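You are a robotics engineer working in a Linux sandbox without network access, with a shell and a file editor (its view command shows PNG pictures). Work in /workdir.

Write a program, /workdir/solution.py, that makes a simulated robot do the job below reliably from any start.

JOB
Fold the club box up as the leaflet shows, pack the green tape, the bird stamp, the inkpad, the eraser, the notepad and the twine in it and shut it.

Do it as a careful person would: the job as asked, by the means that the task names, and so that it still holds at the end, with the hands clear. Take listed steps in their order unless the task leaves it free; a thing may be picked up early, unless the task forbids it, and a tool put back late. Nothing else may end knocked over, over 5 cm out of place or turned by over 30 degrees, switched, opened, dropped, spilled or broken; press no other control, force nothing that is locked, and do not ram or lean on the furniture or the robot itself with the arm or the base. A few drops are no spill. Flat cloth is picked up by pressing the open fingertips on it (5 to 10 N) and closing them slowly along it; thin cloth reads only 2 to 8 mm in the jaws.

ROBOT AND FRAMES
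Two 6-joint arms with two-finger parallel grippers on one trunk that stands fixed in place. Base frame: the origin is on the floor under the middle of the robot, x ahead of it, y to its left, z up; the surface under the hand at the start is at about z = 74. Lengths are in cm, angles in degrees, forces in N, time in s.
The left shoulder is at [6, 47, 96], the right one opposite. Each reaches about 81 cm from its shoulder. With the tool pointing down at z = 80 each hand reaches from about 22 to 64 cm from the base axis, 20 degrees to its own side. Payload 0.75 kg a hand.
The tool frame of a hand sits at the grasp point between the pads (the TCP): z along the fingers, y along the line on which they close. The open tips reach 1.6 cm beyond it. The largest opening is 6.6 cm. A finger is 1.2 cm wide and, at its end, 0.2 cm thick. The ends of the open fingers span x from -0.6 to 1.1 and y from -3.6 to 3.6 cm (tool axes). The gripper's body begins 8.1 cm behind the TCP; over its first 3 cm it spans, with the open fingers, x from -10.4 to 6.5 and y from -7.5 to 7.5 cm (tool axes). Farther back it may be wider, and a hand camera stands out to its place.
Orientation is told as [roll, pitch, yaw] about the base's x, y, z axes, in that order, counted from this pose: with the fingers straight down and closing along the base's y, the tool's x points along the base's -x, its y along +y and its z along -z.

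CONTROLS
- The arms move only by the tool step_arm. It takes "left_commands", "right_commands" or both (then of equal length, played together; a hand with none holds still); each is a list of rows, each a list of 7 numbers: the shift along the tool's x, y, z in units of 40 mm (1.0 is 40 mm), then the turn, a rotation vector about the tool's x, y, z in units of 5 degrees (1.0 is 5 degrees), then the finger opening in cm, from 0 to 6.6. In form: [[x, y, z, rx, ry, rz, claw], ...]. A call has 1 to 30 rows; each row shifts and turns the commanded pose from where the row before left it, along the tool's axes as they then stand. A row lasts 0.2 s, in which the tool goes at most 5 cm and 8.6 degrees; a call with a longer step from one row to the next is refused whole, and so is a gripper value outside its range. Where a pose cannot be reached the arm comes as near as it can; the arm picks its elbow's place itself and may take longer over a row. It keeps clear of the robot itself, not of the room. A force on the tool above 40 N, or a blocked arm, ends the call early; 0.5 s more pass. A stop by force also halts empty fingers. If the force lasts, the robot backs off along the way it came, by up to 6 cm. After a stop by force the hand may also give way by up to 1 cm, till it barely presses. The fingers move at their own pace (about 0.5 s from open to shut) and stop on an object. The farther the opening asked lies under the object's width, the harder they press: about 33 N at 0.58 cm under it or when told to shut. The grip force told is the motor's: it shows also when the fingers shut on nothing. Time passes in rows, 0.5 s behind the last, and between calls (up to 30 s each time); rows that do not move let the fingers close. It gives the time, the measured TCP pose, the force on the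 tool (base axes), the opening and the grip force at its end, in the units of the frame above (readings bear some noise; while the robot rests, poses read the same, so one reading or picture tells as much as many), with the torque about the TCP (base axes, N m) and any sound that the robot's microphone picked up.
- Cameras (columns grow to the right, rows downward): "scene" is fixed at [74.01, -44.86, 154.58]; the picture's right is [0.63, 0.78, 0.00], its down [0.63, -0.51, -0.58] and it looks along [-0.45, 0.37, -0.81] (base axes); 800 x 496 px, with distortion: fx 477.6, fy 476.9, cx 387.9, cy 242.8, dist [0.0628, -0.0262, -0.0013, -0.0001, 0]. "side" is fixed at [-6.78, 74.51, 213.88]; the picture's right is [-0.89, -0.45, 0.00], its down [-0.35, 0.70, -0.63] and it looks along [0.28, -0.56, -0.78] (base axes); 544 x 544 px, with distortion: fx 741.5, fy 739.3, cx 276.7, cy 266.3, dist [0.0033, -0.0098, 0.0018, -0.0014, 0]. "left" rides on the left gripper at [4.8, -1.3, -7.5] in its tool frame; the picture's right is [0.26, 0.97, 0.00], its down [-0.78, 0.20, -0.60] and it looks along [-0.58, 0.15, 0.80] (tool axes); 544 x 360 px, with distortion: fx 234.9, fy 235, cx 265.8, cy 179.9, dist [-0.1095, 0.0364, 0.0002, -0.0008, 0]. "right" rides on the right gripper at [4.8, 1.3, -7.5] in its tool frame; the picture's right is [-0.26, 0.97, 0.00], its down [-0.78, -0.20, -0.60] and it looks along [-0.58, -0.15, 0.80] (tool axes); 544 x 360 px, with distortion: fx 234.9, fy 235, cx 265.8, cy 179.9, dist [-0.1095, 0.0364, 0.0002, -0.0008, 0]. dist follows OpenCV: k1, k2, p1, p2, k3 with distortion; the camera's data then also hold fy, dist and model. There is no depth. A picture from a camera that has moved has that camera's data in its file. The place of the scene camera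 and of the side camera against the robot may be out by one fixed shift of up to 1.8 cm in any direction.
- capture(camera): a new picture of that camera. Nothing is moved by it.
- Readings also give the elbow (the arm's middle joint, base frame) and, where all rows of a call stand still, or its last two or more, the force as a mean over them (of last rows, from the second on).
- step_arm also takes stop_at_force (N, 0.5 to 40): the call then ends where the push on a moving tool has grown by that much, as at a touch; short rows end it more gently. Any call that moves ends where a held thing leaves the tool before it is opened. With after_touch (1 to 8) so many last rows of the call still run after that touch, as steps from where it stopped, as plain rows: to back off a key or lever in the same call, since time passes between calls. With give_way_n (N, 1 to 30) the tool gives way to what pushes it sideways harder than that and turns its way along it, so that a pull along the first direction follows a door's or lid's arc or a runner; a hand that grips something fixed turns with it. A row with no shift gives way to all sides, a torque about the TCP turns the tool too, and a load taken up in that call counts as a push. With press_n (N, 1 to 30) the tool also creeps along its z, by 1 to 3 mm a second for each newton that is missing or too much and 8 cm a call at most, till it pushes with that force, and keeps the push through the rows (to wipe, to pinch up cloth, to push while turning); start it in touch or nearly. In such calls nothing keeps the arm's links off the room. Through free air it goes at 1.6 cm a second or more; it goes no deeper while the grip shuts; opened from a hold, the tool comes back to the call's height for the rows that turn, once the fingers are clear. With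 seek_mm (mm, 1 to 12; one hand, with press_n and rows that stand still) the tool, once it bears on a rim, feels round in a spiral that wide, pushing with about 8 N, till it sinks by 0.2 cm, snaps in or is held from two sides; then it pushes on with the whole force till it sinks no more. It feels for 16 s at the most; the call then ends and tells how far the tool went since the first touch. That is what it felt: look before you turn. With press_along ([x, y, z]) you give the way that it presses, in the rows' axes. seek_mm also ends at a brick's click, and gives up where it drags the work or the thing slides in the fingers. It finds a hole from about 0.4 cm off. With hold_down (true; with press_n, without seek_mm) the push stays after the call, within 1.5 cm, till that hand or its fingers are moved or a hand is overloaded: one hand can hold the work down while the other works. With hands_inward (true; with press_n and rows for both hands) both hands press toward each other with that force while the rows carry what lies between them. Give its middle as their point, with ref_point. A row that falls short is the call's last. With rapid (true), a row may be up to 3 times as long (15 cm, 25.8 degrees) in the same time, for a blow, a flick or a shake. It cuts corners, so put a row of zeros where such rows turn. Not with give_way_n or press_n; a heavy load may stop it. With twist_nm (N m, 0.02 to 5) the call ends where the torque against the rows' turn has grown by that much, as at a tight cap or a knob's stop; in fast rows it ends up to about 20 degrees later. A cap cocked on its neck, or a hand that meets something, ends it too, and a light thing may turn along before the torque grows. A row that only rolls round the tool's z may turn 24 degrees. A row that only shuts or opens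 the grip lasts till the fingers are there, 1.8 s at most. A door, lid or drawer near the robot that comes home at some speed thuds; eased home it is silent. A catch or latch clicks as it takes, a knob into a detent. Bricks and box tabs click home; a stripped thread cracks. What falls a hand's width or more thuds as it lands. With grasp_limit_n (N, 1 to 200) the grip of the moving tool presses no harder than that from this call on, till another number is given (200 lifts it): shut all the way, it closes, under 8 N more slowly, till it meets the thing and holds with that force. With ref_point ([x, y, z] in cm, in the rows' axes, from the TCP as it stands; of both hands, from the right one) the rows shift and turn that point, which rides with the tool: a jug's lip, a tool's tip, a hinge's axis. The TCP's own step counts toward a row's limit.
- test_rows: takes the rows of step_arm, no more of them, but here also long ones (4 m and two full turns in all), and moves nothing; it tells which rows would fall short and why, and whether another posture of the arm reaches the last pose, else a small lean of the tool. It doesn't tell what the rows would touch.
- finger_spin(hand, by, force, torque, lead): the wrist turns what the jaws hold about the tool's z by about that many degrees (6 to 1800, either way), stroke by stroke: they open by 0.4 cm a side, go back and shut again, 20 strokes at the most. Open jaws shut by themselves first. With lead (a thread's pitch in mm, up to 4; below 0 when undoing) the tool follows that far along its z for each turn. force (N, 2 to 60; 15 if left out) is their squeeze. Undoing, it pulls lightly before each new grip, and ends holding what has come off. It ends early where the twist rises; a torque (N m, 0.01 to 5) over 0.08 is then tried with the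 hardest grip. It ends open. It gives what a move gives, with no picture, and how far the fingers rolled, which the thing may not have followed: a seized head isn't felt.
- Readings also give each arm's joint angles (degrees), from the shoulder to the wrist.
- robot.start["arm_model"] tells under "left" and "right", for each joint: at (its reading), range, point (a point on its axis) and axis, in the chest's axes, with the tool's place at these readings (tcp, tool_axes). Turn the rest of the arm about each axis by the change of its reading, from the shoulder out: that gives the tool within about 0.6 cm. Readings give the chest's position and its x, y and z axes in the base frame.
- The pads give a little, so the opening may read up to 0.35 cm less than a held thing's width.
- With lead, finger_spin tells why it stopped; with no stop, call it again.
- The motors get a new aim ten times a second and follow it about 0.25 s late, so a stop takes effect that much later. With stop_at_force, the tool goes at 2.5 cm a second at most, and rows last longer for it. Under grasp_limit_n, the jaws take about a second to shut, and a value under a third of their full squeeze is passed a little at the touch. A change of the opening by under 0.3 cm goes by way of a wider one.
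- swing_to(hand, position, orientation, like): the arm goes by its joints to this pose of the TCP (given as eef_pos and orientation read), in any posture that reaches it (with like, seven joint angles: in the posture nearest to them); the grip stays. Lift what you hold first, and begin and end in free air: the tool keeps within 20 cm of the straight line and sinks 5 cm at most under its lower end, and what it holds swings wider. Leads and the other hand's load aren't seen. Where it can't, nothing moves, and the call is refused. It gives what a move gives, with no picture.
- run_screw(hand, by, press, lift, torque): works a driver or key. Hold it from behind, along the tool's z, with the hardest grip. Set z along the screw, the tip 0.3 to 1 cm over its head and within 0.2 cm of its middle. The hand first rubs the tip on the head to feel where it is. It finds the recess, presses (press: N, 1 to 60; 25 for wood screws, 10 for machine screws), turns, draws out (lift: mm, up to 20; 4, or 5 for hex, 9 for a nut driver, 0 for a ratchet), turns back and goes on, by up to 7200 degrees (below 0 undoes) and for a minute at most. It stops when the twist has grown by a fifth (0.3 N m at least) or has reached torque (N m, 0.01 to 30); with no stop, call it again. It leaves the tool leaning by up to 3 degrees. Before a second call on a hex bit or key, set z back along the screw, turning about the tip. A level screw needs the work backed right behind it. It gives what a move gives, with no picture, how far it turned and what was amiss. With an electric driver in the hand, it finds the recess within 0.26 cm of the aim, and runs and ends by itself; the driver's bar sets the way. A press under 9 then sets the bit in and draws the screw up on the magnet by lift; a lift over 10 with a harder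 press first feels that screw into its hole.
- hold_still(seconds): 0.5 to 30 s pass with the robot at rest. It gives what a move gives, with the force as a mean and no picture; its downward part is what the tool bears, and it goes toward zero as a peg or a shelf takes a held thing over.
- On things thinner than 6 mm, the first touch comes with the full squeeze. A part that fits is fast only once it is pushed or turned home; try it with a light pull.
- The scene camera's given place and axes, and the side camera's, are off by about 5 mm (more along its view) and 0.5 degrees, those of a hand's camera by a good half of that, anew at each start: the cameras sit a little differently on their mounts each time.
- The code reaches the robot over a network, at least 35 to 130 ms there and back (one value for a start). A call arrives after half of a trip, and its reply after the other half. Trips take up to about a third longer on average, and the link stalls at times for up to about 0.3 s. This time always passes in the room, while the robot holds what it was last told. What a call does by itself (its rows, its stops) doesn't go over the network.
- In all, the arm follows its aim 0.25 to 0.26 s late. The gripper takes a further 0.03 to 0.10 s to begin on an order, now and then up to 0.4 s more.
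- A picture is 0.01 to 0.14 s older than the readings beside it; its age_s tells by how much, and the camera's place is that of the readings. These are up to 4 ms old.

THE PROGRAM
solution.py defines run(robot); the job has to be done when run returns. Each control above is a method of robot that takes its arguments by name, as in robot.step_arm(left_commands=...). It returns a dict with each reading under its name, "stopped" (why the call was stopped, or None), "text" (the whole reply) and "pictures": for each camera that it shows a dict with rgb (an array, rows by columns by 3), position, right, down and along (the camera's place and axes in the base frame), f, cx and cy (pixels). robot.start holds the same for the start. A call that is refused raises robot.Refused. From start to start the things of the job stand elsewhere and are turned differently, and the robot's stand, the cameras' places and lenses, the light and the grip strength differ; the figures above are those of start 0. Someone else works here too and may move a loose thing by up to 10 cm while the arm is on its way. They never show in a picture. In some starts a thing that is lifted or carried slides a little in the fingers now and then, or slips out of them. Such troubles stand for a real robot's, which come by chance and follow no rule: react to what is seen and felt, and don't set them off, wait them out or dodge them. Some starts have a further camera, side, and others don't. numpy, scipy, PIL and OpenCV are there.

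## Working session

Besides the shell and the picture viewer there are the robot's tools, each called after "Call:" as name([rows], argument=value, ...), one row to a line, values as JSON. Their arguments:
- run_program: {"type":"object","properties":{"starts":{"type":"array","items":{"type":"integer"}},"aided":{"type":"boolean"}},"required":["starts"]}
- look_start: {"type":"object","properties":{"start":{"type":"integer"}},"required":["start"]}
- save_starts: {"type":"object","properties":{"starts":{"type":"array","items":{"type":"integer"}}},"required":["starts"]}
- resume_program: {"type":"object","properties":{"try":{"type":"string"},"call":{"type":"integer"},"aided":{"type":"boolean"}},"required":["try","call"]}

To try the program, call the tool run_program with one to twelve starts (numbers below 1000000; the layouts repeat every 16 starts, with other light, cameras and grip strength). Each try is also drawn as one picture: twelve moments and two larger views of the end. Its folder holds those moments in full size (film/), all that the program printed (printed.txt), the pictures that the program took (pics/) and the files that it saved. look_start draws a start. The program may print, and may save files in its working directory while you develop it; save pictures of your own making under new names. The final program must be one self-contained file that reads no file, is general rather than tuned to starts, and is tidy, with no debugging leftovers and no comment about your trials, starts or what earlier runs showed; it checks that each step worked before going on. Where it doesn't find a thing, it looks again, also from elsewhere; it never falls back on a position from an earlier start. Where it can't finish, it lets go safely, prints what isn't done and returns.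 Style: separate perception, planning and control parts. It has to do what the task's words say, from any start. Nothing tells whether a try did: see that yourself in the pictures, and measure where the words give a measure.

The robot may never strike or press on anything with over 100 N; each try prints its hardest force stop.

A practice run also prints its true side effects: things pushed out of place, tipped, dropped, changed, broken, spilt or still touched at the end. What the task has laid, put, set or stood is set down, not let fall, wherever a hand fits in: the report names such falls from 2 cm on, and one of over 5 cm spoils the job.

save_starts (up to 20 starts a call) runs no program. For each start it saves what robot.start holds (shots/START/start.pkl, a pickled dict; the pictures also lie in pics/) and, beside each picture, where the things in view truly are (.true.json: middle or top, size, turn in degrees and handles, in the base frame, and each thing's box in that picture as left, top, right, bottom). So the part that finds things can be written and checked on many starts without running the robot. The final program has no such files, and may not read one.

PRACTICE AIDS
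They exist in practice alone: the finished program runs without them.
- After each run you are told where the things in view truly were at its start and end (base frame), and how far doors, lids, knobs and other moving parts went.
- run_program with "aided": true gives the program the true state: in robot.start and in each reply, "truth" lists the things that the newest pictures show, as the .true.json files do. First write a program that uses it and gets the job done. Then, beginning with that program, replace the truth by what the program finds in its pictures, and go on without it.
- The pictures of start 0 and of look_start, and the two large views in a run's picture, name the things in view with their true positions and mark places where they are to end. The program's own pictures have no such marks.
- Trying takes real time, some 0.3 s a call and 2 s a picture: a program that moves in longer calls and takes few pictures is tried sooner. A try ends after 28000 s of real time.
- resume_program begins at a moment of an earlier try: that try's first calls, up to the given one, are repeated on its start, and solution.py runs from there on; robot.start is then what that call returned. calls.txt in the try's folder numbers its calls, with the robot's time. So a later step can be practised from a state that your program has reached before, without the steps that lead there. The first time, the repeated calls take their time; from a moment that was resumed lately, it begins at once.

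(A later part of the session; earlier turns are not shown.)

```bash
cd /workdir; cat lib/plan.py; cat lib/geo.py; cat dry.py; cat t42.py
```

```text
from collections import namedtuple
from functools import lru_cache
from itertools import product
from scipy.spatial import cKDTree
from things import *
from shape import *

# ---------------------------------------------------------------------------------------------
# Planning: where the box is worked on, and how the things are grasped, carried and put down
# ---------------------------------------------------------------------------------------------
OPEN, SHUT = 6.6, 0.0
SIDE = {"left": 1, "right": -1}
TAG = {"left": "+", "right": "-"}
OTHER = {"left": "right", "right": "left"}
POSTURE = {"left": vec(50, 25, 100, 0, 60, 0), "right": vec(30, 25, 100, 0, 60, 0)}
WRIST, WRIST_REACH = vec(-0.6, 0, -21.6), 57.5
STAND_X, STAND_Z = 17.0, 83.3     # the front and top of the robot's own stand
BALANCE = vec(3, 0, 0)            # the point of the blank by which it slides without turning

Grasp = namedtuple("Grasp", "hand heading lean width opening")
Transfer = namedtuple("Transfer", "grasp place heading slot")


class Trouble(Exception):
    """A step could not be done as planned."""


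def aim(lean, azimuth, yaw):
    """Tool axes: turned by yaw about the vertical, then leant so that they point toward azimuth."""
    a = np.radians(azimuth)
    return turn([np.sin(a), -np.cos(a), 0], lean) @ turn(Z, yaw) @ TOOL_DOWN


def inward(hand, lean, yaw=0.0):
    """Tool axes that lean out to the hand's own side."""
    return aim(lean, -90 * SIDE[hand], yaw)


def on_table(x, y, yaw):
    return pose((x, y, TABLE), turn(Z, yaw))


def holding(place, heading, lean, lift=0.0):
    """The fingertips' pose round a thing that is so far above the table."""
    return pose((*place, TABLE + 0.7 + lift), aim(lean, heading, heading))


@lru_cache(None)
def approach_points(opening):
    """Points on all that the hand sweeps as it comes down along its fingers."""
    points = np.vstack([hand_points(opening) - back * Z for back in (0, 2, 5, 8)])
    cells = np.round(points / np.where(points[:, 2:] > -3, 0.3, 1.2))
    return points[np.unique(np.c_[cells, points[:, 2] > -3], axis=0, return_index=True)[1]]


class Planner:
    UPRIGHT = 12                  # the lean with which things are put into the box
    SLOTS = {"front left": (-1.8, 4.8), "back right": (2.7, -4.8), "front right": (-1.8, -4.8),
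             "back middle": (2.6, -0.2), "back left": (2.7, 4.6), "front middle": (-1.8, 0.0)}

    def __init__(self, world, things, heights):
        self.world, self.things = world, things
        x, y = np.moveaxis(TABLE_GRID.xy, 2, 0)
        _, blobs, sizes, _ = cv2.connectedComponentsWithStats((heights > 0).astype(np.uint8))
        small = sizes[blobs, cv2.CC_STAT_AREA] * TABLE_GRID.cell ** 2 < 60
        for thing in things:
            near = np.linalg.norm(TABLE_GRID.xy - thing.place, axis=2) < thing.radius + 1.2
            heights[near | (small & np.isin(blobs, blobs[near]))] = 0
        self.open_table = distance_to(heights > 0)
        self.front = front = x[np.argmax(np.mean(heights == 0, 1, where=np.abs(y) < 40) > 0.5), 0]
        back = x[(heights >= 6) & (x > front + 25) & (np.abs(y + 6) < 14)].min(initial=90)
        self.middle = (front + back) / 2
        self.fold_pose = on_table(np.clip(np.clip(36.5, front + 13, back - 25.5), 35, 38.5), -6, 2)
        self.tip_pose, self.pack_pose = on_table(28.5, -3.5, -5), on_table(35.5, -1.5, -3)
        heights[x < front + 1.5] = 0
        layers = []
        for level in np.arange(0.5, 31):
            solid = (heights > level - 1) & (heights > 0)
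            skin = solid & ((cv2.erode(solid.astype(np.uint8), np.ones((3, 3), np.uint8)) == 0) | (heights <= level))
            layers.append(np.c_[TABLE_GRID.xy[skin], np.full(skin.sum(), TABLE + level)])
        self.room = cKDTree(np.vstack(layers))

    def box_way(self):
        """The poses through which the blank is slid to where it is folded."""
        start, goal = self.world.box, self.fold_pose
        change = wrap(yaw_of(goal) - yaw_of(start))
        pivot = apply(goal, BALANCE) if abs(change) < 50 else vec(self.middle, -8, TABLE)
        yaws = yaw_of(start) + np.linspace(0, change, int(abs(change) / 50) + 2)
        way = [on_table(*pivot[:2], yaw) @ pose(-BALANCE) for yaw in yaws] + [goal]
        return way[1:] if gap(start, way[0])[0] < 3.5 else way

    def turning_points(self, target):
        """For each hand a point on a small outer panel: pressing on these, the hands can turn the blank."""
        points = [vec(x, side * y, 0) for x, y in ((-8, 11.2), (0, 11.4), (7.8, 11.2), (16.5, 10.5), (22.3, 0)) for side in (1, -1)]
        boxes = self.world.box, target

        def handy(hand, point):
            poses = [pose(apply(box, point), inward(hand, 20)) for box in boxes]
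            return min(T[0, 3] for T in poses) > STAND_X + 7 and self.workable(hand, *poses)

        def worth(pair):
            apart = [box[:3, :3] @ (pair[0] - pair[1]) for box in boxes]
            return min(d[1] for d in apart) + np.linalg.norm(apart[0])
        pairs = list(product(*([point for point in points if handy(hand, point)] for hand in HANDS)))
        if not pairs or worth(max(pairs, key=worth)) < 30:
            raise Trouble("the blank cannot be turned from here")
        return dict(zip(HANDS, max(pairs, key=worth)))

    def work_zone(self):
        """How far each cell lies from where the box and the folding fingers will pass."""
        way = [self.world.box] + self.box_way() + [self.tip_pose]
        cells = np.zeros(TABLE_GRID.shape, bool)
        for first, last in zip(way, way[1:]):
            for t in np.linspace(0, 1, 8):
                cells |= footprint(panel_frames(blend(first, last, t), {}))
        for box, x in ((self.fold_pose, 0), (self.tip_pose, 16.3)):
            cells[TABLE_GRID.index(apply(box, block_points((x - 2.5, -20.5, 0), (x + 2.5, 20.5, 0), 0.3)))] = True
        return distance_to(cells)

    def in_the_way(self):
        zone = self.work_zone()
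        return [thing for thing in self.things if zone[TABLE_GRID.index(thing.place)] < thing.radius + 1.2]

    def side_of(self, thing):
        return "left" if thing.place[1] > self.fold_pose[1, 3] else "right"

    def is_packed(self, thing, slack=0.0):
        """Whether a thing lies in the box, clear of where the flap and the wings go in."""
        x, y, _ = apply(inverse(self.world.box), thing.surface()).T
        return x.min() > -4.45 - slack and x.max() < 5.6 + slack and np.abs(y).max() < 8.2 + slack

    def free_slots(self, thing):
        """The places in the box that no other thing takes up, the thing's own first."""
        taken = [apply(inverse(self.world.box), (*other.place, TABLE))[:2] for other in self.things if other is not thing]
        own = list(self.SLOTS)[self.things.index(thing)]
        slots = sorted(self.SLOTS, key=lambda slot: (slot != own, "middle" in slot))
        return [slot for slot in slots if np.abs(np.array(taken) - self.SLOTS[slot]).max(1).min() > 3.3]

    def bearing(self, hand, place):
        x, y = place - self.world.kinematics[hand].shoulder[:2]
        return np.degrees(np.arctan2(y, x))

    def in_reach(self, hand, T):
        return np.linalg.norm(apply(T, WRIST) - self.world.kinematics[hand].shoulder) < WRIST_REACH

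    def workable(self, hand, *poses):
        """Whether the arm goes through these poses with its wrist well bent."""
        q = POSTURE[hand]
        for T in poses:
            q = self.world.joints_for(hand, T, q) if self.in_reach(hand, T) else None
            if q is None or q[4] < 12 or abs(q[3]) > 80 or abs(q[5]) > 160:
                return False
        return True

    def set_obstacles(self, moved):
        """Note what stands about, apart from the thing that is to be moved."""
        frames = self.world.frames()
        card = np.vstack([apply(frames[name], surface_samples(name, 0.4)) for name in NAMES])
        others = [thing.surface() for thing in self.things if thing is not moved]
        self.loose = cKDTree(np.vstack([card[card[:, 2] > TABLE + 1.0], *others]))
        self.high_card = card[card[:, 2] > TABLE + 3.5][::2]

    def clearance(self, points):
        """How far points stay from all obstacles, beyond the margin that each kind needs."""
        room, loose = (tree.query(points, distance_upper_bound=4)[0].min() for tree in (self.room, self.loose))
        stand = np.hypot(np.maximum(points[:, 0] - STAND_X, 0), np.maximum(points[:, 2] - STAND_Z, 0)).min()
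        return min(room - 0.9, loose - 0.25, stand - 2.2, 2.0)

    def body_clearance(self, T, back=0.0):
        """How far the hand's body, also where it is drawn back so far, stays from the box, beyond the margin needed."""
        card = apply(inverse(T), self.high_card)
        outside = [np.maximum(0, np.maximum(low - back * Z - card, card - high)) for low, high in BODY]
        return np.linalg.norm(outside, axis=2).min(initial=9) - 1.2

    def approach_clearance(self, T, opening):
        return min(self.clearance(apply(T, approach_points(round(opening, 1)))), self.body_clearance(T, 8))

    def grasps(self, thing):
        """The ways to pick a thing up with their costs, the best first."""
        if thing.is_round or thing.yaw is None:
            sides = [(heading, thing.size[1], 0) for heading in range(0, 360, 15)]
        else:
            sides = [(thing.yaw + 90 * k + skew, thing.size[(k + 1) % 2], skew) for k in range(4) for skew in (0, -12, 12, -24, 24)]
        found = []
        for hand, (heading, width, skew), lean in product(HANDS, sides, (self.UPRIGHT, 0, 24, 34, 42, 48)):
            bearing = self.bearing(hand, thing.place)
            twist, T = wrap(heading - bearing), holding(thing.place, heading, lean)
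            if abs(twist) > 140 or not self.in_reach(hand, T):
                continue
            for spare in (2.4, 1.3):
                opening = min(OPEN, width + spare + abs(skew) / 25)
                room = self.approach_clearance(T, opening)
                if room > 0:
                    cost = abs(lean - self.UPRIGHT) / 25 + abs(skew) / 12 + abs(twist) / 150 + width / 4 + 0.4 / (room + 0.1) - spare / 2
                    found.append((cost, Grasp(hand, bearing + twist, lean, width, opening)))
        return sorted(found, key=lambda option: option[0])

    def to_slot(self, thing):
        """A transfer into the box, or None."""
        grasps, heading = self.grasps(thing), yaw_of(self.world.box)
        for slot in self.free_slots(thing):
            place = apply(self.world.box, (*self.SLOTS[slot], 0))[:2]
            for _, grasp in grasps:
                square = thing.is_round or thing.yaw is None or abs(wrap(2 * (grasp.heading - thing.yaw))) % 180 < 1
                if (grasp.lean == self.UPRIGHT and square and grasp.width < thing.size[1] + 0.1
                        and self.workable(grasp.hand, holding(place, heading, grasp.lean))
                        and self.workable(grasp.hand, holding(thing.place, grasp.heading, grasp.lean))):
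                    return Transfer(grasp, place, heading, slot)
        return None

    def spots(self, thing, zone, spare):
        """Free spots outside a zone, some way apart from each other, the nearest and roomiest first."""
        cells = TABLE_GRID.xy
        others = np.min([np.linalg.norm(cells - other.place, axis=2) - other.radius for other in self.things if other is not thing], 0)
        room = np.minimum.reduce([zone - 1.3, self.open_table - 0.8, others - 1.2, cells[..., 0] - STAND_X - 4.5, 60 - cells[..., 0]]) - thing.radius
        cost = np.linalg.norm(cells - thing.place, axis=2) / 12 - np.minimum(room, 2.5) / 2
        free, spots = cells[room >= spare][np.argsort(cost[room >= spare])], []
        while len(free) and len(spots) < 150:
            spots.append(free[0])
            free = free[np.linalg.norm(free - free[0], axis=1) > 2.2]
        return spots

    def to_parking(self, thing, zone):
        """A transfer to a free spot outside a zone, from where the thing is easy to take again, or None."""
        crowd = {hand: sum(self.side_of(other) == hand for other in self.things if other is not thing) for hand in HANDS}
        grasps = sorted(self.grasps(thing), key=lambda option: option[0] + 0.3 * crowd[option[1].hand] ** 2)
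        kinds = {}
        for _, grasp in grasps:
            kind = grasp.hand, grasp.lean
            if kind not in kinds and self.workable(grasp.hand, holding(thing.place, grasp.heading, grasp.lean)):
                kinds[kind] = grasp
        for spare, grasp in product((0.6, 0.0), list(kinds.values())[:4]):
            hand, opening = grasp.hand, min(OPEN, max(grasp.width, thing.size[1]) + 1.4 + spare)
            spots = [spot for spot in self.spots(thing, zone, spare)
                     if self.in_reach(hand, holding(spot, self.bearing(hand, spot), self.UPRIGHT))]
            for place in spots[:25]:
                bearing = self.bearing(hand, place)
                for heading in sorted(bearing + vec(-70, -35, 0, 35, 70), key=lambda h: abs(h - grasp.heading) + 2 * abs(h - bearing)):
                    poses = [holding(place, heading, lean) for lean in {grasp.lean, self.UPRIGHT}]
                    keys = np.linspace((*place, heading), (*thing.place, grasp.heading), 7)
                    if (all(self.approach_clearance(T, opening) > 0.2 + spare for T in poses) and self.workable(hand, *poses)
                            and self.workable(hand, *(holding(key[:2], key[2], grasp.lean, 2) for key in keys))):
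                        return Transfer(grasp, place, heading, None)
        return None

    def to_handier_spot(self, thing):
        """A transfer to any free spot beside the box, or None."""
        elsewhere = np.linalg.norm(TABLE_GRID.xy - thing.place, axis=2) > 3
        return self.to_parking(thing, distance_to(footprint(self.world.frames())) * elsewhere)

    def carry_way(self, thing, transfer):
        """The fingertips' poses from the thing to its new place, as low as the way allows."""
        grasp, start = transfer.grasp, np.r_[thing.place, transfer.grasp.heading]
        end = np.r_[transfer.place, transfer.heading]
        held = apply(inverse(holding(thing.place, grasp.heading, grasp.lean)), thing.surface())
        points = np.vstack([hand_points(grasp.width)[::3], held])
        over_wall = []
        if transfer.slot:
            gate = apply(self.world.box, (self.SLOTS[transfer.slot][0] - 1, SIDE[grasp.hand] * (HALF_Y + 5), 0))[:2]
            over_wall = [holding(gate, transfer.heading, grasp.lean, lift) for lift in (3.3, 5.3, 5.3)]
            over_wall += [holding(place, transfer.heading, grasp.lean, 5.3) for place in np.linspace(gate, transfer.place, 6)[1:]]
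            end = np.r_[gate, transfer.heading]
        detours = sorted(product(range(-20, 21, 4), repeat=2), key=lambda offset: np.hypot(*offset))
        for lift, offset in [*product((1.3,), detours[:45]), *product((3.3, 5.3, 9.0), detours)]:
            via = (start + end) / 2 + (*offset, 0)
            keys = np.vstack([np.linspace(a, b, int(np.max(np.abs(b - a) / (2, 2, 10))) + 2)[1:] for a, b in ((start, via), (via, end))])
            way = [holding(key[:2], key[2], grasp.lean, lift) for key in (start, *keys)]
            needed = [0.5 if min(np.linalg.norm(key[:2] - a[:2]) for a in (start, end)) > 4 else -0.1 for key in keys]
            if (all(self.clearance(apply(T, points)) > least and self.body_clearance(T) > least for T, least in zip(way[1:], needed))
                    and all(T[0, 3] > self.front + 2 for T in way[2:]) and self.workable(grasp.hand, *way, *over_wall)):
                return way + over_wall
        raise Trouble(f"there is no free way for the {thing.name}")
import numpy as np
import cv2
from scipy.spatial.transform import Rotation as Rot

# ---------------------------------------------------------------------------------------------
# Geometry
# ---------------------------------------------------------------------------------------------
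HOOK = [None]


def MARK(*a):
    if HOOK[0]: HOOK[0](*a)


X, Y, Z = np.eye(3)
TOOL_DOWN = np.diag([-1.0, 1.0, -1.0])


def vec(*values):
    return np.array(values, float)


def unit(v):
    return v / np.linalg.norm(v)


def turn(axis, degrees):
    """Rotation matrix about an axis."""
    return cv2.Rodrigues(unit(np.asarray(axis, float)) * np.radians(degrees))[0]


def from_rotvec(degrees):
    return cv2.Rodrigues(np.radians(np.asarray(degrees, float)))[0]


def to_rotvec(R):
    return Rot.from_matrix(R).as_rotvec(degrees=True)


def pose(p=(0, 0, 0), R=None):
    T = np.eye(4)
    T[:3, 3] = p
    if R is not None:
        T[:3, :3] = R
    return T


def inverse(T):
    return pose(-T[:3, :3].T @ T[:3, 3], T[:3, :3].T)


def apply(T, points):
    return np.asarray(points, float) @ T[:3, :3].T + T[:3, 3]


def about(point, axis, degrees):
    """Rigid turn about a line."""
    R = turn(axis, degrees)
    return pose(point - R @ point, R)


def blend(A, B, t):
    R = A[:3, :3] @ from_rotvec(t * to_rotvec(A[:3, :3].T @ B[:3, :3]))
    return pose((1 - t) * A[:3, 3] + t * B[:3, 3], R)


def gap(A, B):
    """Distance and angle between two poses."""
    return (np.linalg.norm(A[:3, 3] - B[:3, 3]),
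            np.linalg.norm(to_rotvec(A[:3, :3].T @ B[:3, :3])))


def wrap(degrees):
    return (degrees + 180.0) % 360.0 - 180.0


def yaw_of(T):
    return np.degrees(np.arctan2(T[1, 0], T[0, 0]))


def tool_pose(reading, hand):
    R = Rot.from_euler("xyz", reading[hand + "_orientation"], degrees=True).as_matrix()
    return pose(reading[hand + "_eef_pos"], R @ TOOL_DOWN)
import sys; sys.path[:0]=['lib']
from util import *
from dev import *
from job import *
import geo
class DryMover(Mover):
    def follow(s,paths,grips=None,free=False,**o):
        for h,path in paths.items():
            a=s.arms[h]; g=list(np.atleast_1d((grips or {}).get(h,a.grip))); g=(g+g[-1:]*len(path))[:len(path)]
            if 'grasp_limit_n' in o and g[-1]==0: g=[6.1]*len(path)
            for i,(q,w) in enumerate(zip(path,g)):
                a.q=a.aim=q; a.width=a.grip=w
                if w==0: a.width=3 if s.packing else .18
                if i%3==0 or i==len(path)-1: s.scan(h)
            s.rows+=len(path)+3
    def scan(s,h):
        W=s.world; T=s.tip(h); p=apply(T,hand_points(s.arms[h].width)[::2]); o=OTHER[h]; nb=len(BODY_POINTS)//2
        v={'reach':60.5-np.linalg.norm(apply(T,[-.6,0,-21.6])-W.kinematics[h].shoulder),'plat':np.hypot(np.maximum(p[:,0]-17,0),np.maximum(p[:,2]-83.3,0)).min(),
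           'body':p[-nb:,2].min()-74,'hands':cKDTree(apply(s.tip(o),hand_points(s.arms[o].width)[::3])).query(p[::3])[0].min(),'room':s.J.planner.room.query(p)[0].min(),'q4':s.arms[h].q[4]}
        if not s.packing: v['things']=cKDTree(np.vstack([t.surface() for t in s.J.watcher.things])).query(p)[0].min()
        for k,x in v.items(): s.worst[k]=min(x,s.worst.get(k,99))
    def wait(s,t): s.rows+=5*t
    def press(s,h,f,**o): s.clicks+=int(s.world.angles["inner"]>90)
class DryWatcher(Watcher):
    def __init__(s,W,M,things): s.world,s.mover,s.things=W,M,things
    def look(s,*a,**k): return True
    def locate(s,t,h): t.yaw=t.yaw if t.yaw is not None else 10.; return True
def make(n):
    W,pics,close,T=pickle.load(open('data/survey%d.pk'%n,'rb')); st=load(n); things=make_things(); W.lying='floor'; W.yaw_range=60; W.locked=()
    for t in things: t.place=vec(*T[t.name]['centre'][:2]); t.yaw=T[t.name]['yaw']
    J=Job.__new__(Job); J.world=W; M=J.mover=DryMover(None,W,st); M.worst={}; M.rows=0; M.J=J; M.packing=False
    J.watcher=DryWatcher(W,M,things); J.planner=Planner(W,things,height_map(W,pics))
    J.packer=Packer(W,M,J.watcher,J.planner); J.folder=Folder(W,M,J.watcher,J.planner); J.folder.rest_both(); M.worst={}; M.rows=0
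    return J
if __name__=='__main__':
  for n in map(int,sys.argv[1:]):
    J=make(n); M=J.mover; W=J.world
    def hook(who,tag,*a):
        if tag=='plan': M.packing=True; hook.last=a
        if tag=='down': x=hook.last[1]; print('    ',a[0],x.grasp.hand,round(x.grasp.heading),x.grasp.lean,x.place.round(1),round(x.heading),x.slot)
        if tag in HANDS and a[0] in('slid','pressed','pinched'): M.packing=False
        if tag in HANDS and a[0]=='slid': print('    slid',tag,W.x[[0,1,5]],M.tip(tag)[:2,3])
    geo.HOOK[0]=hook
    for name,step in J.steps()[1:]:
        t0=time.time()
        if 'raising' in name: pass
        try: step()
        except Trouble as e: print('   TROUBLE',e)
        if 'shut' in name: pass
        print(n,name,'%ds'%(M.rows/5),'cpu %.0f'%(time.time()-t0),' '.join('%s %.1f'%kv for kv in M.worst.items())); M.worst={}; M.rows=0
from dry import *
J=make(16); W=J.world; M=J.mover
W.put(J.planner.fold_pose)
for t in J.watcher.things: t.place=vec(70,50)
for k in HINGES:
    if 'ear' in k or 'side' in k: W.expect(k,88,1)
for k,v in (('front',51),('top',70),('inner',33)): W.expect(k,v,1)
def hook(who,tag,*a):
    if tag in HANDS:
        T=inverse(W.box)@M.tip(tag); w=M.arms[tag].width; print(a,apply(T,(0,w/2,0)).round(1),apply(T,(0,-w/2,0)).round(1),M.arms[tag].q.round())
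geo.HOOK[0]=hook
J.folder.roll_over(); print(M.worst)
```

```bash
cd /workdir/runs; ls | tail -32; for s in 98 103; do echo == $s; awk '/CK s4/{f=1} f{print} /CK s5/{exit}' 054_start$s/log.txt | cut -c1-170 | head -70; done
```

```text
049_start26
049_start29
050_start1
050_start5
051_start1
051_start10
051_start13
051_start3
052_start0
052_start12
052_start14
052_start5
053_start0
053_start1
053_start10
053_start12
053_start13
053_start3
053_start5
053_start8
054_start0
054_start1
054_start100
054_start102
054_start103
054_start105
054_start107
054_start110
054_start111
054_start13
054_start3
054_start98
== 98
CK s4 310 t=502 wall 1029 cpu 55
321 roll 1 r [-10.2  -4.9   7.5] F [-5 -5  0] w 0.0 | [36.3, -6.8] 6.0  
322 roll 2 r [-6.9 -4.8  8.1] F [-6 -5  2] w 0.0 | [36.3, -6.8] 6.0  top=34 front=65
323 roll 3 r [-4.6 -4.9  6.8] F [-8 -5  3] w 1.84 | [36.3, -6.8] 6.0  front ear-=92 top=39 front=91
324 roll 4 r [-4.7 -4.9  6.3] F [-7 -7  4] w 3.38 | [36.3, -6.8] 6.0  top=53 inner=8
325 roll 5 r [-4.6 -4.8  5.5] F [0 1 6] w 4.3 | [36.3, -6.8] 6.0  front ear-=96 top=66 inner=11
326 roll 6 r [-4.4 -4.8  4.6] F [0 1 7] w 4.51 | [36.3, -6.8] 7.0  side-=88 top=83
327 roll 7 r [-4.4 -4.8  3.9] F [3 0 8] w 4.39 | [36.3, -6.8] 7.0  front ear-=93 top=97
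328 roll 8 r [-4.4 -4.7  3.6] F [2 0 9] w 4.35 | [36.3, -6.8] 7.0  inner=17
329 roll 9 r [-4.4 -4.8  3. ] F [ 2  1 10] w 4.17 | [36.3, -6.8] 7.0  inner=27
330 roll 10 r [-4.4 -4.8  2. ] F [5 2 8] w 3.71 | [36.3, -6.8] 6.0  inner=44
331 roll 11 r [-4.6 -4.9  1.5] F [4 2 6] w 3.25 | [36.3, -6.8] 6.0  inner=55
335 low r [-4.9 -4.9  1.2] F [12  6 -2] w 3.32 | [36.3, -6.8] 6.0  front ear-=90 inner=61
337 low r [-4.9 -4.9  1.3] F [ 5 -1 19] w 2.19 | [35.9, -6.8] 5.0  
341 shut r [-5.  -4.9  1.3] F [ 1 -2 15] w 2.02 | [35.9, -6.8] 5.0  top=92 inner=69
343 look lesc 0.85 [36.  -6.9  5.5] err [ 0.1 -0.1  0.5] top:73/92 inner:107/69
350 press 10 l [-5.3  6.   4.8] F [ 2 -5  8] w 0.0 | [35.9, -6.8] 5.0  side+=90
351 press 17 l [-5.3  6.1  4.8] F [ 1 -5 16] w 0.0 | [35.9, -6.8] 5.0  
352 press 24 l [-5.3  6.1  4.8] F [  3 -10  20] w 0.0 | [35.9, -6.8] 5.0  
353 press 31 l [-5.3  6.1  4.7] F [  7 -14  24] w 0.0 | [35.9, -6.8] 5.0  inner=72
363 look leriscsi 0.89 [35.4 -8.8  4.6] err [ 0.1 -0.1  0.6] front:48/88 top:75/93 inner:32/64 side-:91/86
371 pinched r [ 0.5 -9.3  3. ] F [5 4 0] w 0.19 | [35.2, -9.0] 5.0  top=57 front=52 inner=41
372 carried r [ 0.6 -9.3  3. ] F [-6 -7  4] w 0.19 | [36.5, -6.1] 2.0  
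380 look leriscsi 0.91 [36.6 -6.2  1.8] err [ 0.1 -0.1 -0.2] top:71/57 inner:32/41
389 roll 1 r [-6.5 -5.1  3.7] F [0 2 3] w 6.54 | [36.8, -6.6] 2.0  side-=86 side+=87
390 roll 2 r [-3.3 -4.9  4.4] F [-7 -5  2] w 6.58 | [36.8, -6.6] 2.0  front=72
391 roll 3 r [-3.9 -4.9  4.5] F [ 5  6 -3] w 4.62 | [36.8, -6.6] 2.0 1 top=62 front=78
392 roll 4 r [-4.1 -4.9  3.7] F [-4 -4  3] w 4.45 | [36.8, -6.6] 2.0  side-=89 top=68 inner=54
393 roll 5 r [-4.2 -4.9  3.2] F [2 0 9] w 4.45 | [36.8, -6.6] 2.0  top=65 front=81 inner=63
394 roll 6 r [-4.2 -4.9  2.5] F [2 2 5] w 4.2 | [36.8, -6.6] 2.0  front=84 inner=70
395 roll 7 r [-4.4 -4.9  1.5] F [3 3 4] w 3.76 | [36.8, -6.6] 2.0  top=81 front=87
396 roll 8 r [-4.8 -4.9  0.9] F [1 0 5] w 3.28 | [36.8, -6.6] 2.0  top=90
399 low r [-4.9 -5.   1.1] F [3 2 4] w 3.3 | [36.8, -6.6] 2.0  
400 low r [-4.7 -5.   1.2] F [ -7 -12  13] w 2.09 | [36.5, -6.6] 1.0  
404 shut r [-4.9 -4.6  1.1] F [-3 -2 11] w 0.83 | [37.0, -6.2] 1.0 1 front ear+=90 top=72 front=90 inner=108
406 look lesc 0.81 [37.  -6.1  1.1] err [0.  0.1 0.1] 
   SOUND heard click, click
413 press 10 l [-5.3  6.1  4.9] F [ 2 -6 11] w 0.0 | [36.9, -6.1] 2.0  top=80 inner=98
423 look leriscsi 0.92 [36.9 -6.1  1.5] err [ 0.  -0.1  0.5] inner:99/98
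CK s5 423 t=651 wall 1318 cpu 70
== 103
CK s4 302 t=500 wall 972 cpu 53
313 roll 1 r [-10.2  -5.    7.2] F [-5 -6  1] w 0.0 | [36.6, -6.1] 4.0  
314 roll 2 r [-6.8 -4.9  8. ] F [-6 -5  2] w 0.0 | [36.6, -6.1] 4.0  front=66 top=34
315 roll 3 r [-4.5 -4.8  6.9] F [-7 -5  3] w 1.84 | [36.6, -6.1] 4.0  front ear-=92 front=91 top=41
316 roll 4 r [-4.6 -4.8  6.3] F [-7 -6  5] w 3.41 | [36.6, -6.1] 4.0  top=54 inner=8
317 roll 5 r [-4.5 -4.8  5.5] F [-3 -1  8] w 4.31 | [36.6, -6.1] 4.0  front ear-=96 top=68 inner=12
318 roll 6 r [-4.4 -4.8  4.7] F [-3 -1  7] w 4.47 | [36.6, -6.1] 4.0  side-=88 top=83
319 roll 7 r [-4.3 -4.7  4.1] F [-1  1  8] w 4.43 | [36.6, -6.1] 4.0  top=92
320 roll 8 r [-4.2 -4.7  3.6] F [1 0 9] w 4.3 | [36.6, -6.1] 4.0  front ear-=93 top=98 inner=14
321 roll 9 r [-4.2 -4.6  3. ] F [2 0 9] w 4.14 | [36.6, -6.1] 4.0  inner=24
322 roll 10 r [-4.3 -4.7  2.2] F [4 2 9] w 3.77 | [36.6, -6.1] 4.0  inner=38
323 roll 11 r [-4.5 -4.7  1.5] F [4 2 7] w 3.3 | [36.6, -6.1] 4.0  inner=51
327 low r [-4.9 -4.9  1.2] F [13  9 -5] w 3.37 | [36.6, -6.1] 4.0  front ear-=90 inner=59
328 low r [-4.8 -4.9  1.3] F [ -6 -10  11] w 2.15 | [36.4, -6.1] 3.0  inner=62
332 shut r [-4.8 -4.7  1.3] F [-5 -5 10] w 1.96 | [36.5, -5.9] 3.0  top=90 inner=72
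334 look lesc 0.92 [36.1 -6.2  2.9] err [-0.4 -0.3 -0.1] top:74/90 inner:107/72
340 press 10 l [-5.3  6.2  4.7] F [ 1 -3  9] w 0.0 | [36.9, -5.8] 3.0  top=71 inner=104
341 press 17 l [-5.3  6.2  4.7] F [ 1 -5 15] w 0.0 | [36.9, -5.8] 3.0  
342 press 24 l [-5.3  6.2  4.6] F [  6 -10  19] w 0.0 | [36.9, -5.8] 3.0  
343 press 31 l [-5.4  6.2  4.6] F [  6 -12  23] w 0.0 | [36.9, -5.8] 3.0  
353 look leriscsi 0.94 [36.4 -6.1  2.7] err [-0.4 -0.4 -0.3] top:86/71 inner:75/103
363 roll 1 r [-3.5 -4.8  5.6] F [-13 -14  32] w 6.6 | [37.0, -5.7] 3.0  front=49 top=85 inner=34
364 trouble the inner wall caught on an ear
375 look leriscsi 0.92 [36.5 -5.5  2.4] err [-0.3 -0.3 -0.6] top:73/57 inner:34/52
384 roll 1 r [-6.7 -5.2  3.8] F [0 2 2] w 6.6 | [36.8, -5.2] 3.0  top=57 inner=54
385 roll 2 r [-3.4 -5.2  4.5] F [-7 -6  3] w 6.6 | [36.8, -5.2] 3.0  front=75
386 roll 3 r [-4.  -5.2  4.3] F [ 4  6 -4] w 4.66 | [36.8, -5.2] 3.0 1 
387 roll 4 r [-4.3 -5.   3.7] F [-5 -6  3] w 4.43 | [36.8, -5.2] 3.0  front=79 inner=66
388 roll 5 r [-4.4 -5.   3.1] F [1 0 5] w 4.4 | [36.8, -5.2] 3.0  inner=71
389 roll 6 r [-4.3 -5.   2.6] F [2 2 6] w 4.19 | [36.8, -5.2] 2.0  front=83 inner=77
390 roll 7 r [-4.5 -5.   1.6] F [1 2 3] w 3.71 | [36.8, -5.2] 2.0  front=86 top=65 inner=83
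391 roll 8 r [-4.8 -5.   1.2] F [3 0 5] w 3.22 | [36.8, -5.2] 2.0  top=72
394 low r [-5.  -5.   1.2] F [ 7  6 -5] w 3.25 | [36.8, -5.2] 2.0  inner=86
398 low r [-5.1 -5.   0.9] F [11  4 -3] w 2.04 | [36.7, -5.1] 2.0 1 front=89 top=78 inner=91
402 shut r [-6.  -4.8  0.9] F [3 3 0] w 0.84 | [36.1, -4.9] 2.0 1 back=-1 top=73 inner=107
404 look lesc 0.93 [35.7 -5.2  1.7] err [-0.4 -0.3 -0.3] 
411 press 10 l [-5.3  6.   4.8] F [ 2 -4 12] w 0.0 | [36.0, -4.9] 2.0  top=70
412 press 17 l [-5.3  6.1  4.8] F [ 4 -7 15] w 0.0 | [36.0, -4.9] 2.0  
413 press 24 l [-5.4  6.1  4.8] F [  6 -10  22] w 0.0 | [36.0, -4.9] 2.0 1 
414 press 31 l [-5.4  6.1  4.8] F [  7 -12  27] w 0.0 | [36.0, -4.9] 2.0 1 
424 look leriscsi 0.89 [35.3 -4.8  1.9] err [-0.5 -0.4 -0.1] top:76/70 inner:30/108
CK s5 424 t=671 wall 1285 cpu 77
```

```bash
cd /workdir; diff lib_053/fold.py lib/fold.py | sed -n '/roll_over/,+60p' | head -90; grep -n "def roll_over" -A62 lib_053/fold.py | tail -36
```

```text
314-
315-    def latch(self):
316-        """With the right hand round the double wall, press on its top till the tabs click into the floor."""
317-        mover, R = self.mover, inward("left", 32, -25)
318-        mover.set_grip("right", 1.0)
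319-        self.travel("left", self.on_box((-5.25, 6, 5.8), R), SHUT, 10)
320-        mover.move("left", self.on_box((-5.25, 6, 4.95), R), speed=2)
321-        for force in (10, 17, 24):
322-            if mover.clicks < 2:
323-                mover.press("left", -force * Z)
324-                MARK(self, "left", "press", force)
325-        mover.set_grip("right", 2.5)
326-        self.rest("left")
327-        mover.move("right", mover.aimed("right") @ pose((0, 0, -7)), free=True)
328-        for name, angle in (("front", 90), ("top", 81), ("inner", 99), ("side+", 89), ("side-", 89), ("front ear+", 90), ("front ear-", 90)):
329-            self.world.expect(name, angle, 3)
330-
331-    def tray_grasp(self, hand, tipped):
332-        """A pinch on the hand's own side wall, with the tray tipped back about the back wall's crease."""
333-        point = apply(about(vec(HALF_X, 0, CARD / 2), Y, tipped), (0.3, SIDE[hand] * (HALF_Y + 0.05), 3.6))
334-        return self.on_box(point, turn(Y, 0.58 * tipped - 10) @ TOOL_DOWN) @ pose((0, 0, 0.7))
335-
336-    def carry_tray(self, hand, target):
337-        """Slide the box along the table by the side wall that the hand holds."""
338-        self.world.put(target)
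339-        self.mover.move(hand, self.tray_grasp(hand, 0), speed=6, spin=15)
340-        self.world.loosen(0.4, 3.0)
341-        MARK(self, hand, "carried")
342-
343-    def shift_tray(self, target):
344-        self.pinch("right", self.tray_grasp("right", 0))
345-        self.carry_tray("right", target)
346-        self.let_go("right")
347-
348-    def tip_tray(self, hand, first, last):
349-        self.mover.move(hand, [self.tray_grasp(hand, a) for a in steps(first, last, 6)[1:]], speed=5)
```

```bash
cd /workdir; grep -n "def roll_over" -A48 lib_053/fold.py | cut -c1-200; cd runs; for d in 053_start0 053_start1 053_start10 053_start12 053_start13 053_start3 053_start5 053_start8 052_start0 052_start12 052_start14 052_start5 051_start1 051_start10 051_start13 051_start3; do echo == $d; awk '/CK s4/{f=1} f{print} /CK s5/{exit}' $d/log.txt | grep -E "low|shut|press|SOUND" | cut -c1-130 | head -8; done
```

```text
287:    def roll_over(self, along=-5.0, lean=14):
288-        """Push the inner wall over the front ears and down, then press the double wall shut between the jaws."""
289-        def at(front, top, inner, off=0.0):
290-            heading = front + top + inner
291-            radius = np.interp(heading, (200, 245), (3.3, 3.9))
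292-            frame = panel_frames(np.eye(4), {"front": front, "top": top, "inner": inner})["inner"]
293-            point = apply(frame, (-HALF_X - WALL - WALL_TOP - radius, along, -off))
294-            point += (-0.3 * max(0, np.sin(np.radians(heading))), 0, 0.47 * np.sin(np.radians(lean)))
295-            opening = np.interp(heading, (120, 165), (0, 1)) * max(0, point[0] + 6.6)
296-            R = turn(-Y, np.interp(heading, (100, 160), (7, 0))) @ inward("right", lean, 90)
297-            return self.world.box @ by_finger(point, R, opening, -1), opening
298-        first = [self.world.angles[name] for name in ("front", "top", "inner")]
299-        self.pin("left", (8.5, 1.0), inward("left", 30), 18)
300-        self.travel("right", at(*first, 1.8)[0], SHUT, 12)
301-        keys = [(66, 42, 4, 0.3), (80, 58, 8), (84, 78, 12), (86, 88, 25), (87, 92, 40), (88, 94, 52), (89, 94, 62)]
302-        for key in [(*first, 0.6)] + [key for key in keys if sum(key) > sum(first)]:
303-            self.play("right", [at(*key)], 3.5 if len(key) > 3 else 3)
304-            MARK(self, "right", *key)
305-        self.mover.insist("right", *at(89, 94, 62), force=16)
306-        MARK(self, "right", "low")
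307-        self.rest("left")
308-        self.mover.set_grip("right", SHUT)
309-        self.mover.wait(1)
310-        MARK(self, "right", "shut")
311-        for name, angle in (("front", 89), ("top", 73), ("inner", 107)):
312-            self.world.expect(name, angle, 3)
313-        self.watcher.look(cameras=("left", "scene"), shift=0.9)
314-
315-    def latch(self):
316-        """With the right hand round the double wall, press on its top till the tabs click into the floor."""
317-        mover, R = self.mover, inward("left", 32, -25)
318-        mover.set_grip("right", 1.0)
319-        self.travel("left", self.on_box((-5.25, 6, 5.8), R), SHUT, 10)
320-        mover.move("left", self.on_box((-5.25, 6, 4.95), R), speed=2)
321-        for force in (10, 17, 24):
322-            if mover.clicks < 2:
323-                mover.press("left", -force * Z)
324-                MARK(self, "left", "press", force)
325-        mover.set_grip("right", 2.5)
326-        self.rest("left")
327-        mover.move("right", mover.aimed("right") @ pose((0, 0, -7)), free=True)
328-        for name, angle in (("front", 90), ("top", 81), ("inner", 99), ("side+", 89), ("side-", 89), ("front ear+", 90), ("front ear-", 90)):
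329-            self.world.expect(name, angle, 3)
330-
331-    def tray_grasp(self, hand, tipped):
332-        """A pinch on the hand's own side wall, with the tray tipped back about the back wall's crease."""
333-        point = apply(about(vec(HALF_X, 0, CARD / 2), Y, tipped), (0.3, SIDE[hand] * (HALF_Y + 0.05), 3.6))
334-        return self.on_box(point, turn(Y, 0.58 * tipped - 10) @ TOOL_DOWN) @ pose((0, 0, 0.7))
335-
== 053_start0
342 low r [-5.  -5.   1.1] F [5 1 7] w 3.28 | [36.8, -6.8] 5.0  top=52 inner=112
346 shut r [-5.7 -5.1  0.5] F [0 0 2] w 0.83 | [36.0, -6.9] 4.0 1 front ear+=90 side-=88 front=91 top=58 inner=121 back=-0
356 press 10 l [-5.3  6.   4.9] F [ 4 -6 13] w 0.0 | [35.9, -6.9] 4.0 1 side+=88
357 press 17 l [-5.4  6.1  4.9] F [ 3 -7 16] w 0.0 | [35.9, -6.9] 5.0 2 top=62 inner=118
358 press 24 l [-5.4  6.1  4.8] F [ 3 -9 18] w 0.0 | [35.9, -6.8] 5.0 2 top=66 inner=114
== 053_start1
368 low r [-4.9 -4.9  1.2] F [13  5 -3] w 3.28 | [40.6, -5.1] 9.0  inner=61
372 shut r [-5.5 -4.9  1.2] F [1 1 0] w 0.84 | [40.2, -5.0] 8.0 1 top=72 inner=109 back=-0
381 press 10 l [-5.6  6.2  4.7] F [ 2 -3  7] w 0.0 | [40.1, -5.0] 9.0 1 side+=89 top=79 inner=100
   SOUND heard click, click
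382 press 17 l [-5.6  6.3  4.7] F [ 2 -4 14] w 0.0 | [40.1, -5.0] 9.0 1 
== 053_start10
458 low r [-5.2 -5.   1. ] F [5 0 6] w 3.25 | [41.2, -5.4] 13.0  top=54 inner=110
462 shut r [-5.7 -5.2  0.3] F [-2 -3  4] w 0.84 | [40.6, -5.4] 13.0 1 side-=88 front ear+=90 top=59 inner=121
474 press 10 l [-5.3  5.9  4.8] F [-2  3 25] w 0.0 | [40.9, -6.7] 14.0  side+=89 top=76 inner=104
475 press 17 l [-5.3  5.9  4.8] F [-1 -3 33] w 0.0 | [40.9, -6.7] 14.0  
476 press 24 l [-5.3  5.9  4.8] F [ 2 -7 39] w 0.0 | [40.9, -6.7] 14.0 1 inner=101
   SOUND heard click, click
== 053_start12
367 low r [-5.  -5.   1.2] F [11  6 -2] w 3.28 | [41.4, -5.8] 14.0  inner=68
371 shut r [-5.4 -4.9  1.2] F [5 1 0] w 0.83 | [41.1, -5.7] 13.0 1 top=72 inner=108 front ear+=90
380 press 10 l [-5.4  6.1  4.7] F [-1 -2  9] w 0.0 | [41.0, -5.7] 13.0  top=78 inner=101 side+=89
381 press 17 l [-5.5  6.2  4.7] F [ 2 -8 15] w 0.0 | [41.0, -5.7] 13.0 1 
   SOUND heard click, click
382 press 24 l [-5.6  6.2  4.7] F [ 4 -9 21] w 0.0 | [41.0, -5.6] 13.0 2 top=81 inner=98
== 053_start13
396 low r [-5.  -5.   1.1] F [4 2 4] w 3.22 | [36.0, -6.1] 7.0  
400 shut r [-5.2 -5.1  0.9] F [-1 -3  5] w 0.81 | [36.2, -6.2] 6.0  front=90 inner=111
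409 press 10 l [-5.3  6.1  5. ] F [ 2 -7 10] w 0.0 | [36.1, -6.1] 6.0  side+=88 top=64 inner=115
410 press 17 l [-5.3  6.2  4.9] F [ 3 -8 14] w 0.0 | [36.1, -6.1] 6.0 1 top=71 inner=109
411 press 24 l [-5.3  6.2  4.8] F [ 3 -7 19] w 0.0 | [36.1, -6.0] 6.0 1 top=75 inner=105
== 053_start3
474 low r [-4.8 -5.   1.1] F [10  8 -3] w 3.36 | [37.5, -6.1] 0.0  inner=59
478 shut r [-5.6 -5.1  1. ] F [3 3 0] w 4.13 | [36.1, -6.0] -1.0  inner=82 top=44 front=78
487 press 10 l [-5.1  5.8  5.1] F [ 2 -1 20] w 0.0 | [36.2, -6.1] -1.0 2 inner=87 top=41 side+=89
488 press 17 l [-5.1  5.8  5.1] F [ 3 -5 23] w 0.0 | [36.2, -6.1] -1.0 2 
489 press 24 l [-5.2  5.9  5.1] F [ 5 -7 28] w 0.0 | [36.2, -6.1] -1.0 3 
== 053_start5
350 low r [-5.  -5.   1.2] F [4 1 7] w 3.3 | [41.2, -6.4] 13.0  inner=70
354 shut r [-5.5 -5.   0.7] F [1 1 9] w 0.8 | [40.7, -6.4] 13.0 1 top=71 inner=109
363 press 10 l [-5.4  6.   4.8] F [ 3 -6  8] w 0.0 | [40.6, -6.4] 14.0  side+=89 top=77 inner=102
   SOUND heard click, click
364 press 17 l [-5.4  6.   4.8] F [ 1 -8 14] w 0.0 | [40.6, -6.4] 14.0 2 top=80 inner=99
== 053_start8
360 low r [-4.8 -5.   1.2] F [6 4 7] w 3.27 | [38.3, -6.2] 7.0  inner=61
364 shut r [-5.6 -5.4  0.5] F [1 1 9] w 0.87 | [37.8, -6.4] 7.0  front ear+=90 top=72 inner=108
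373 press 10 l [-5.3  6.   4.7] F [ 2 -2 11] w 0.0 | [37.8, -6.5] 7.0  side+=89 top=79 inner=100
   SOUND heard click, click
374 press 17 l [-5.4  6.   4.7] F [ 1 -5 19] w 0.0 | [37.9, -6.4] 7.0 2 
== 052_start0
== 052_start12
== 052_start14
== 052_start5
== 051_start1
== 051_start10
== 051_start13
== 051_start3
```

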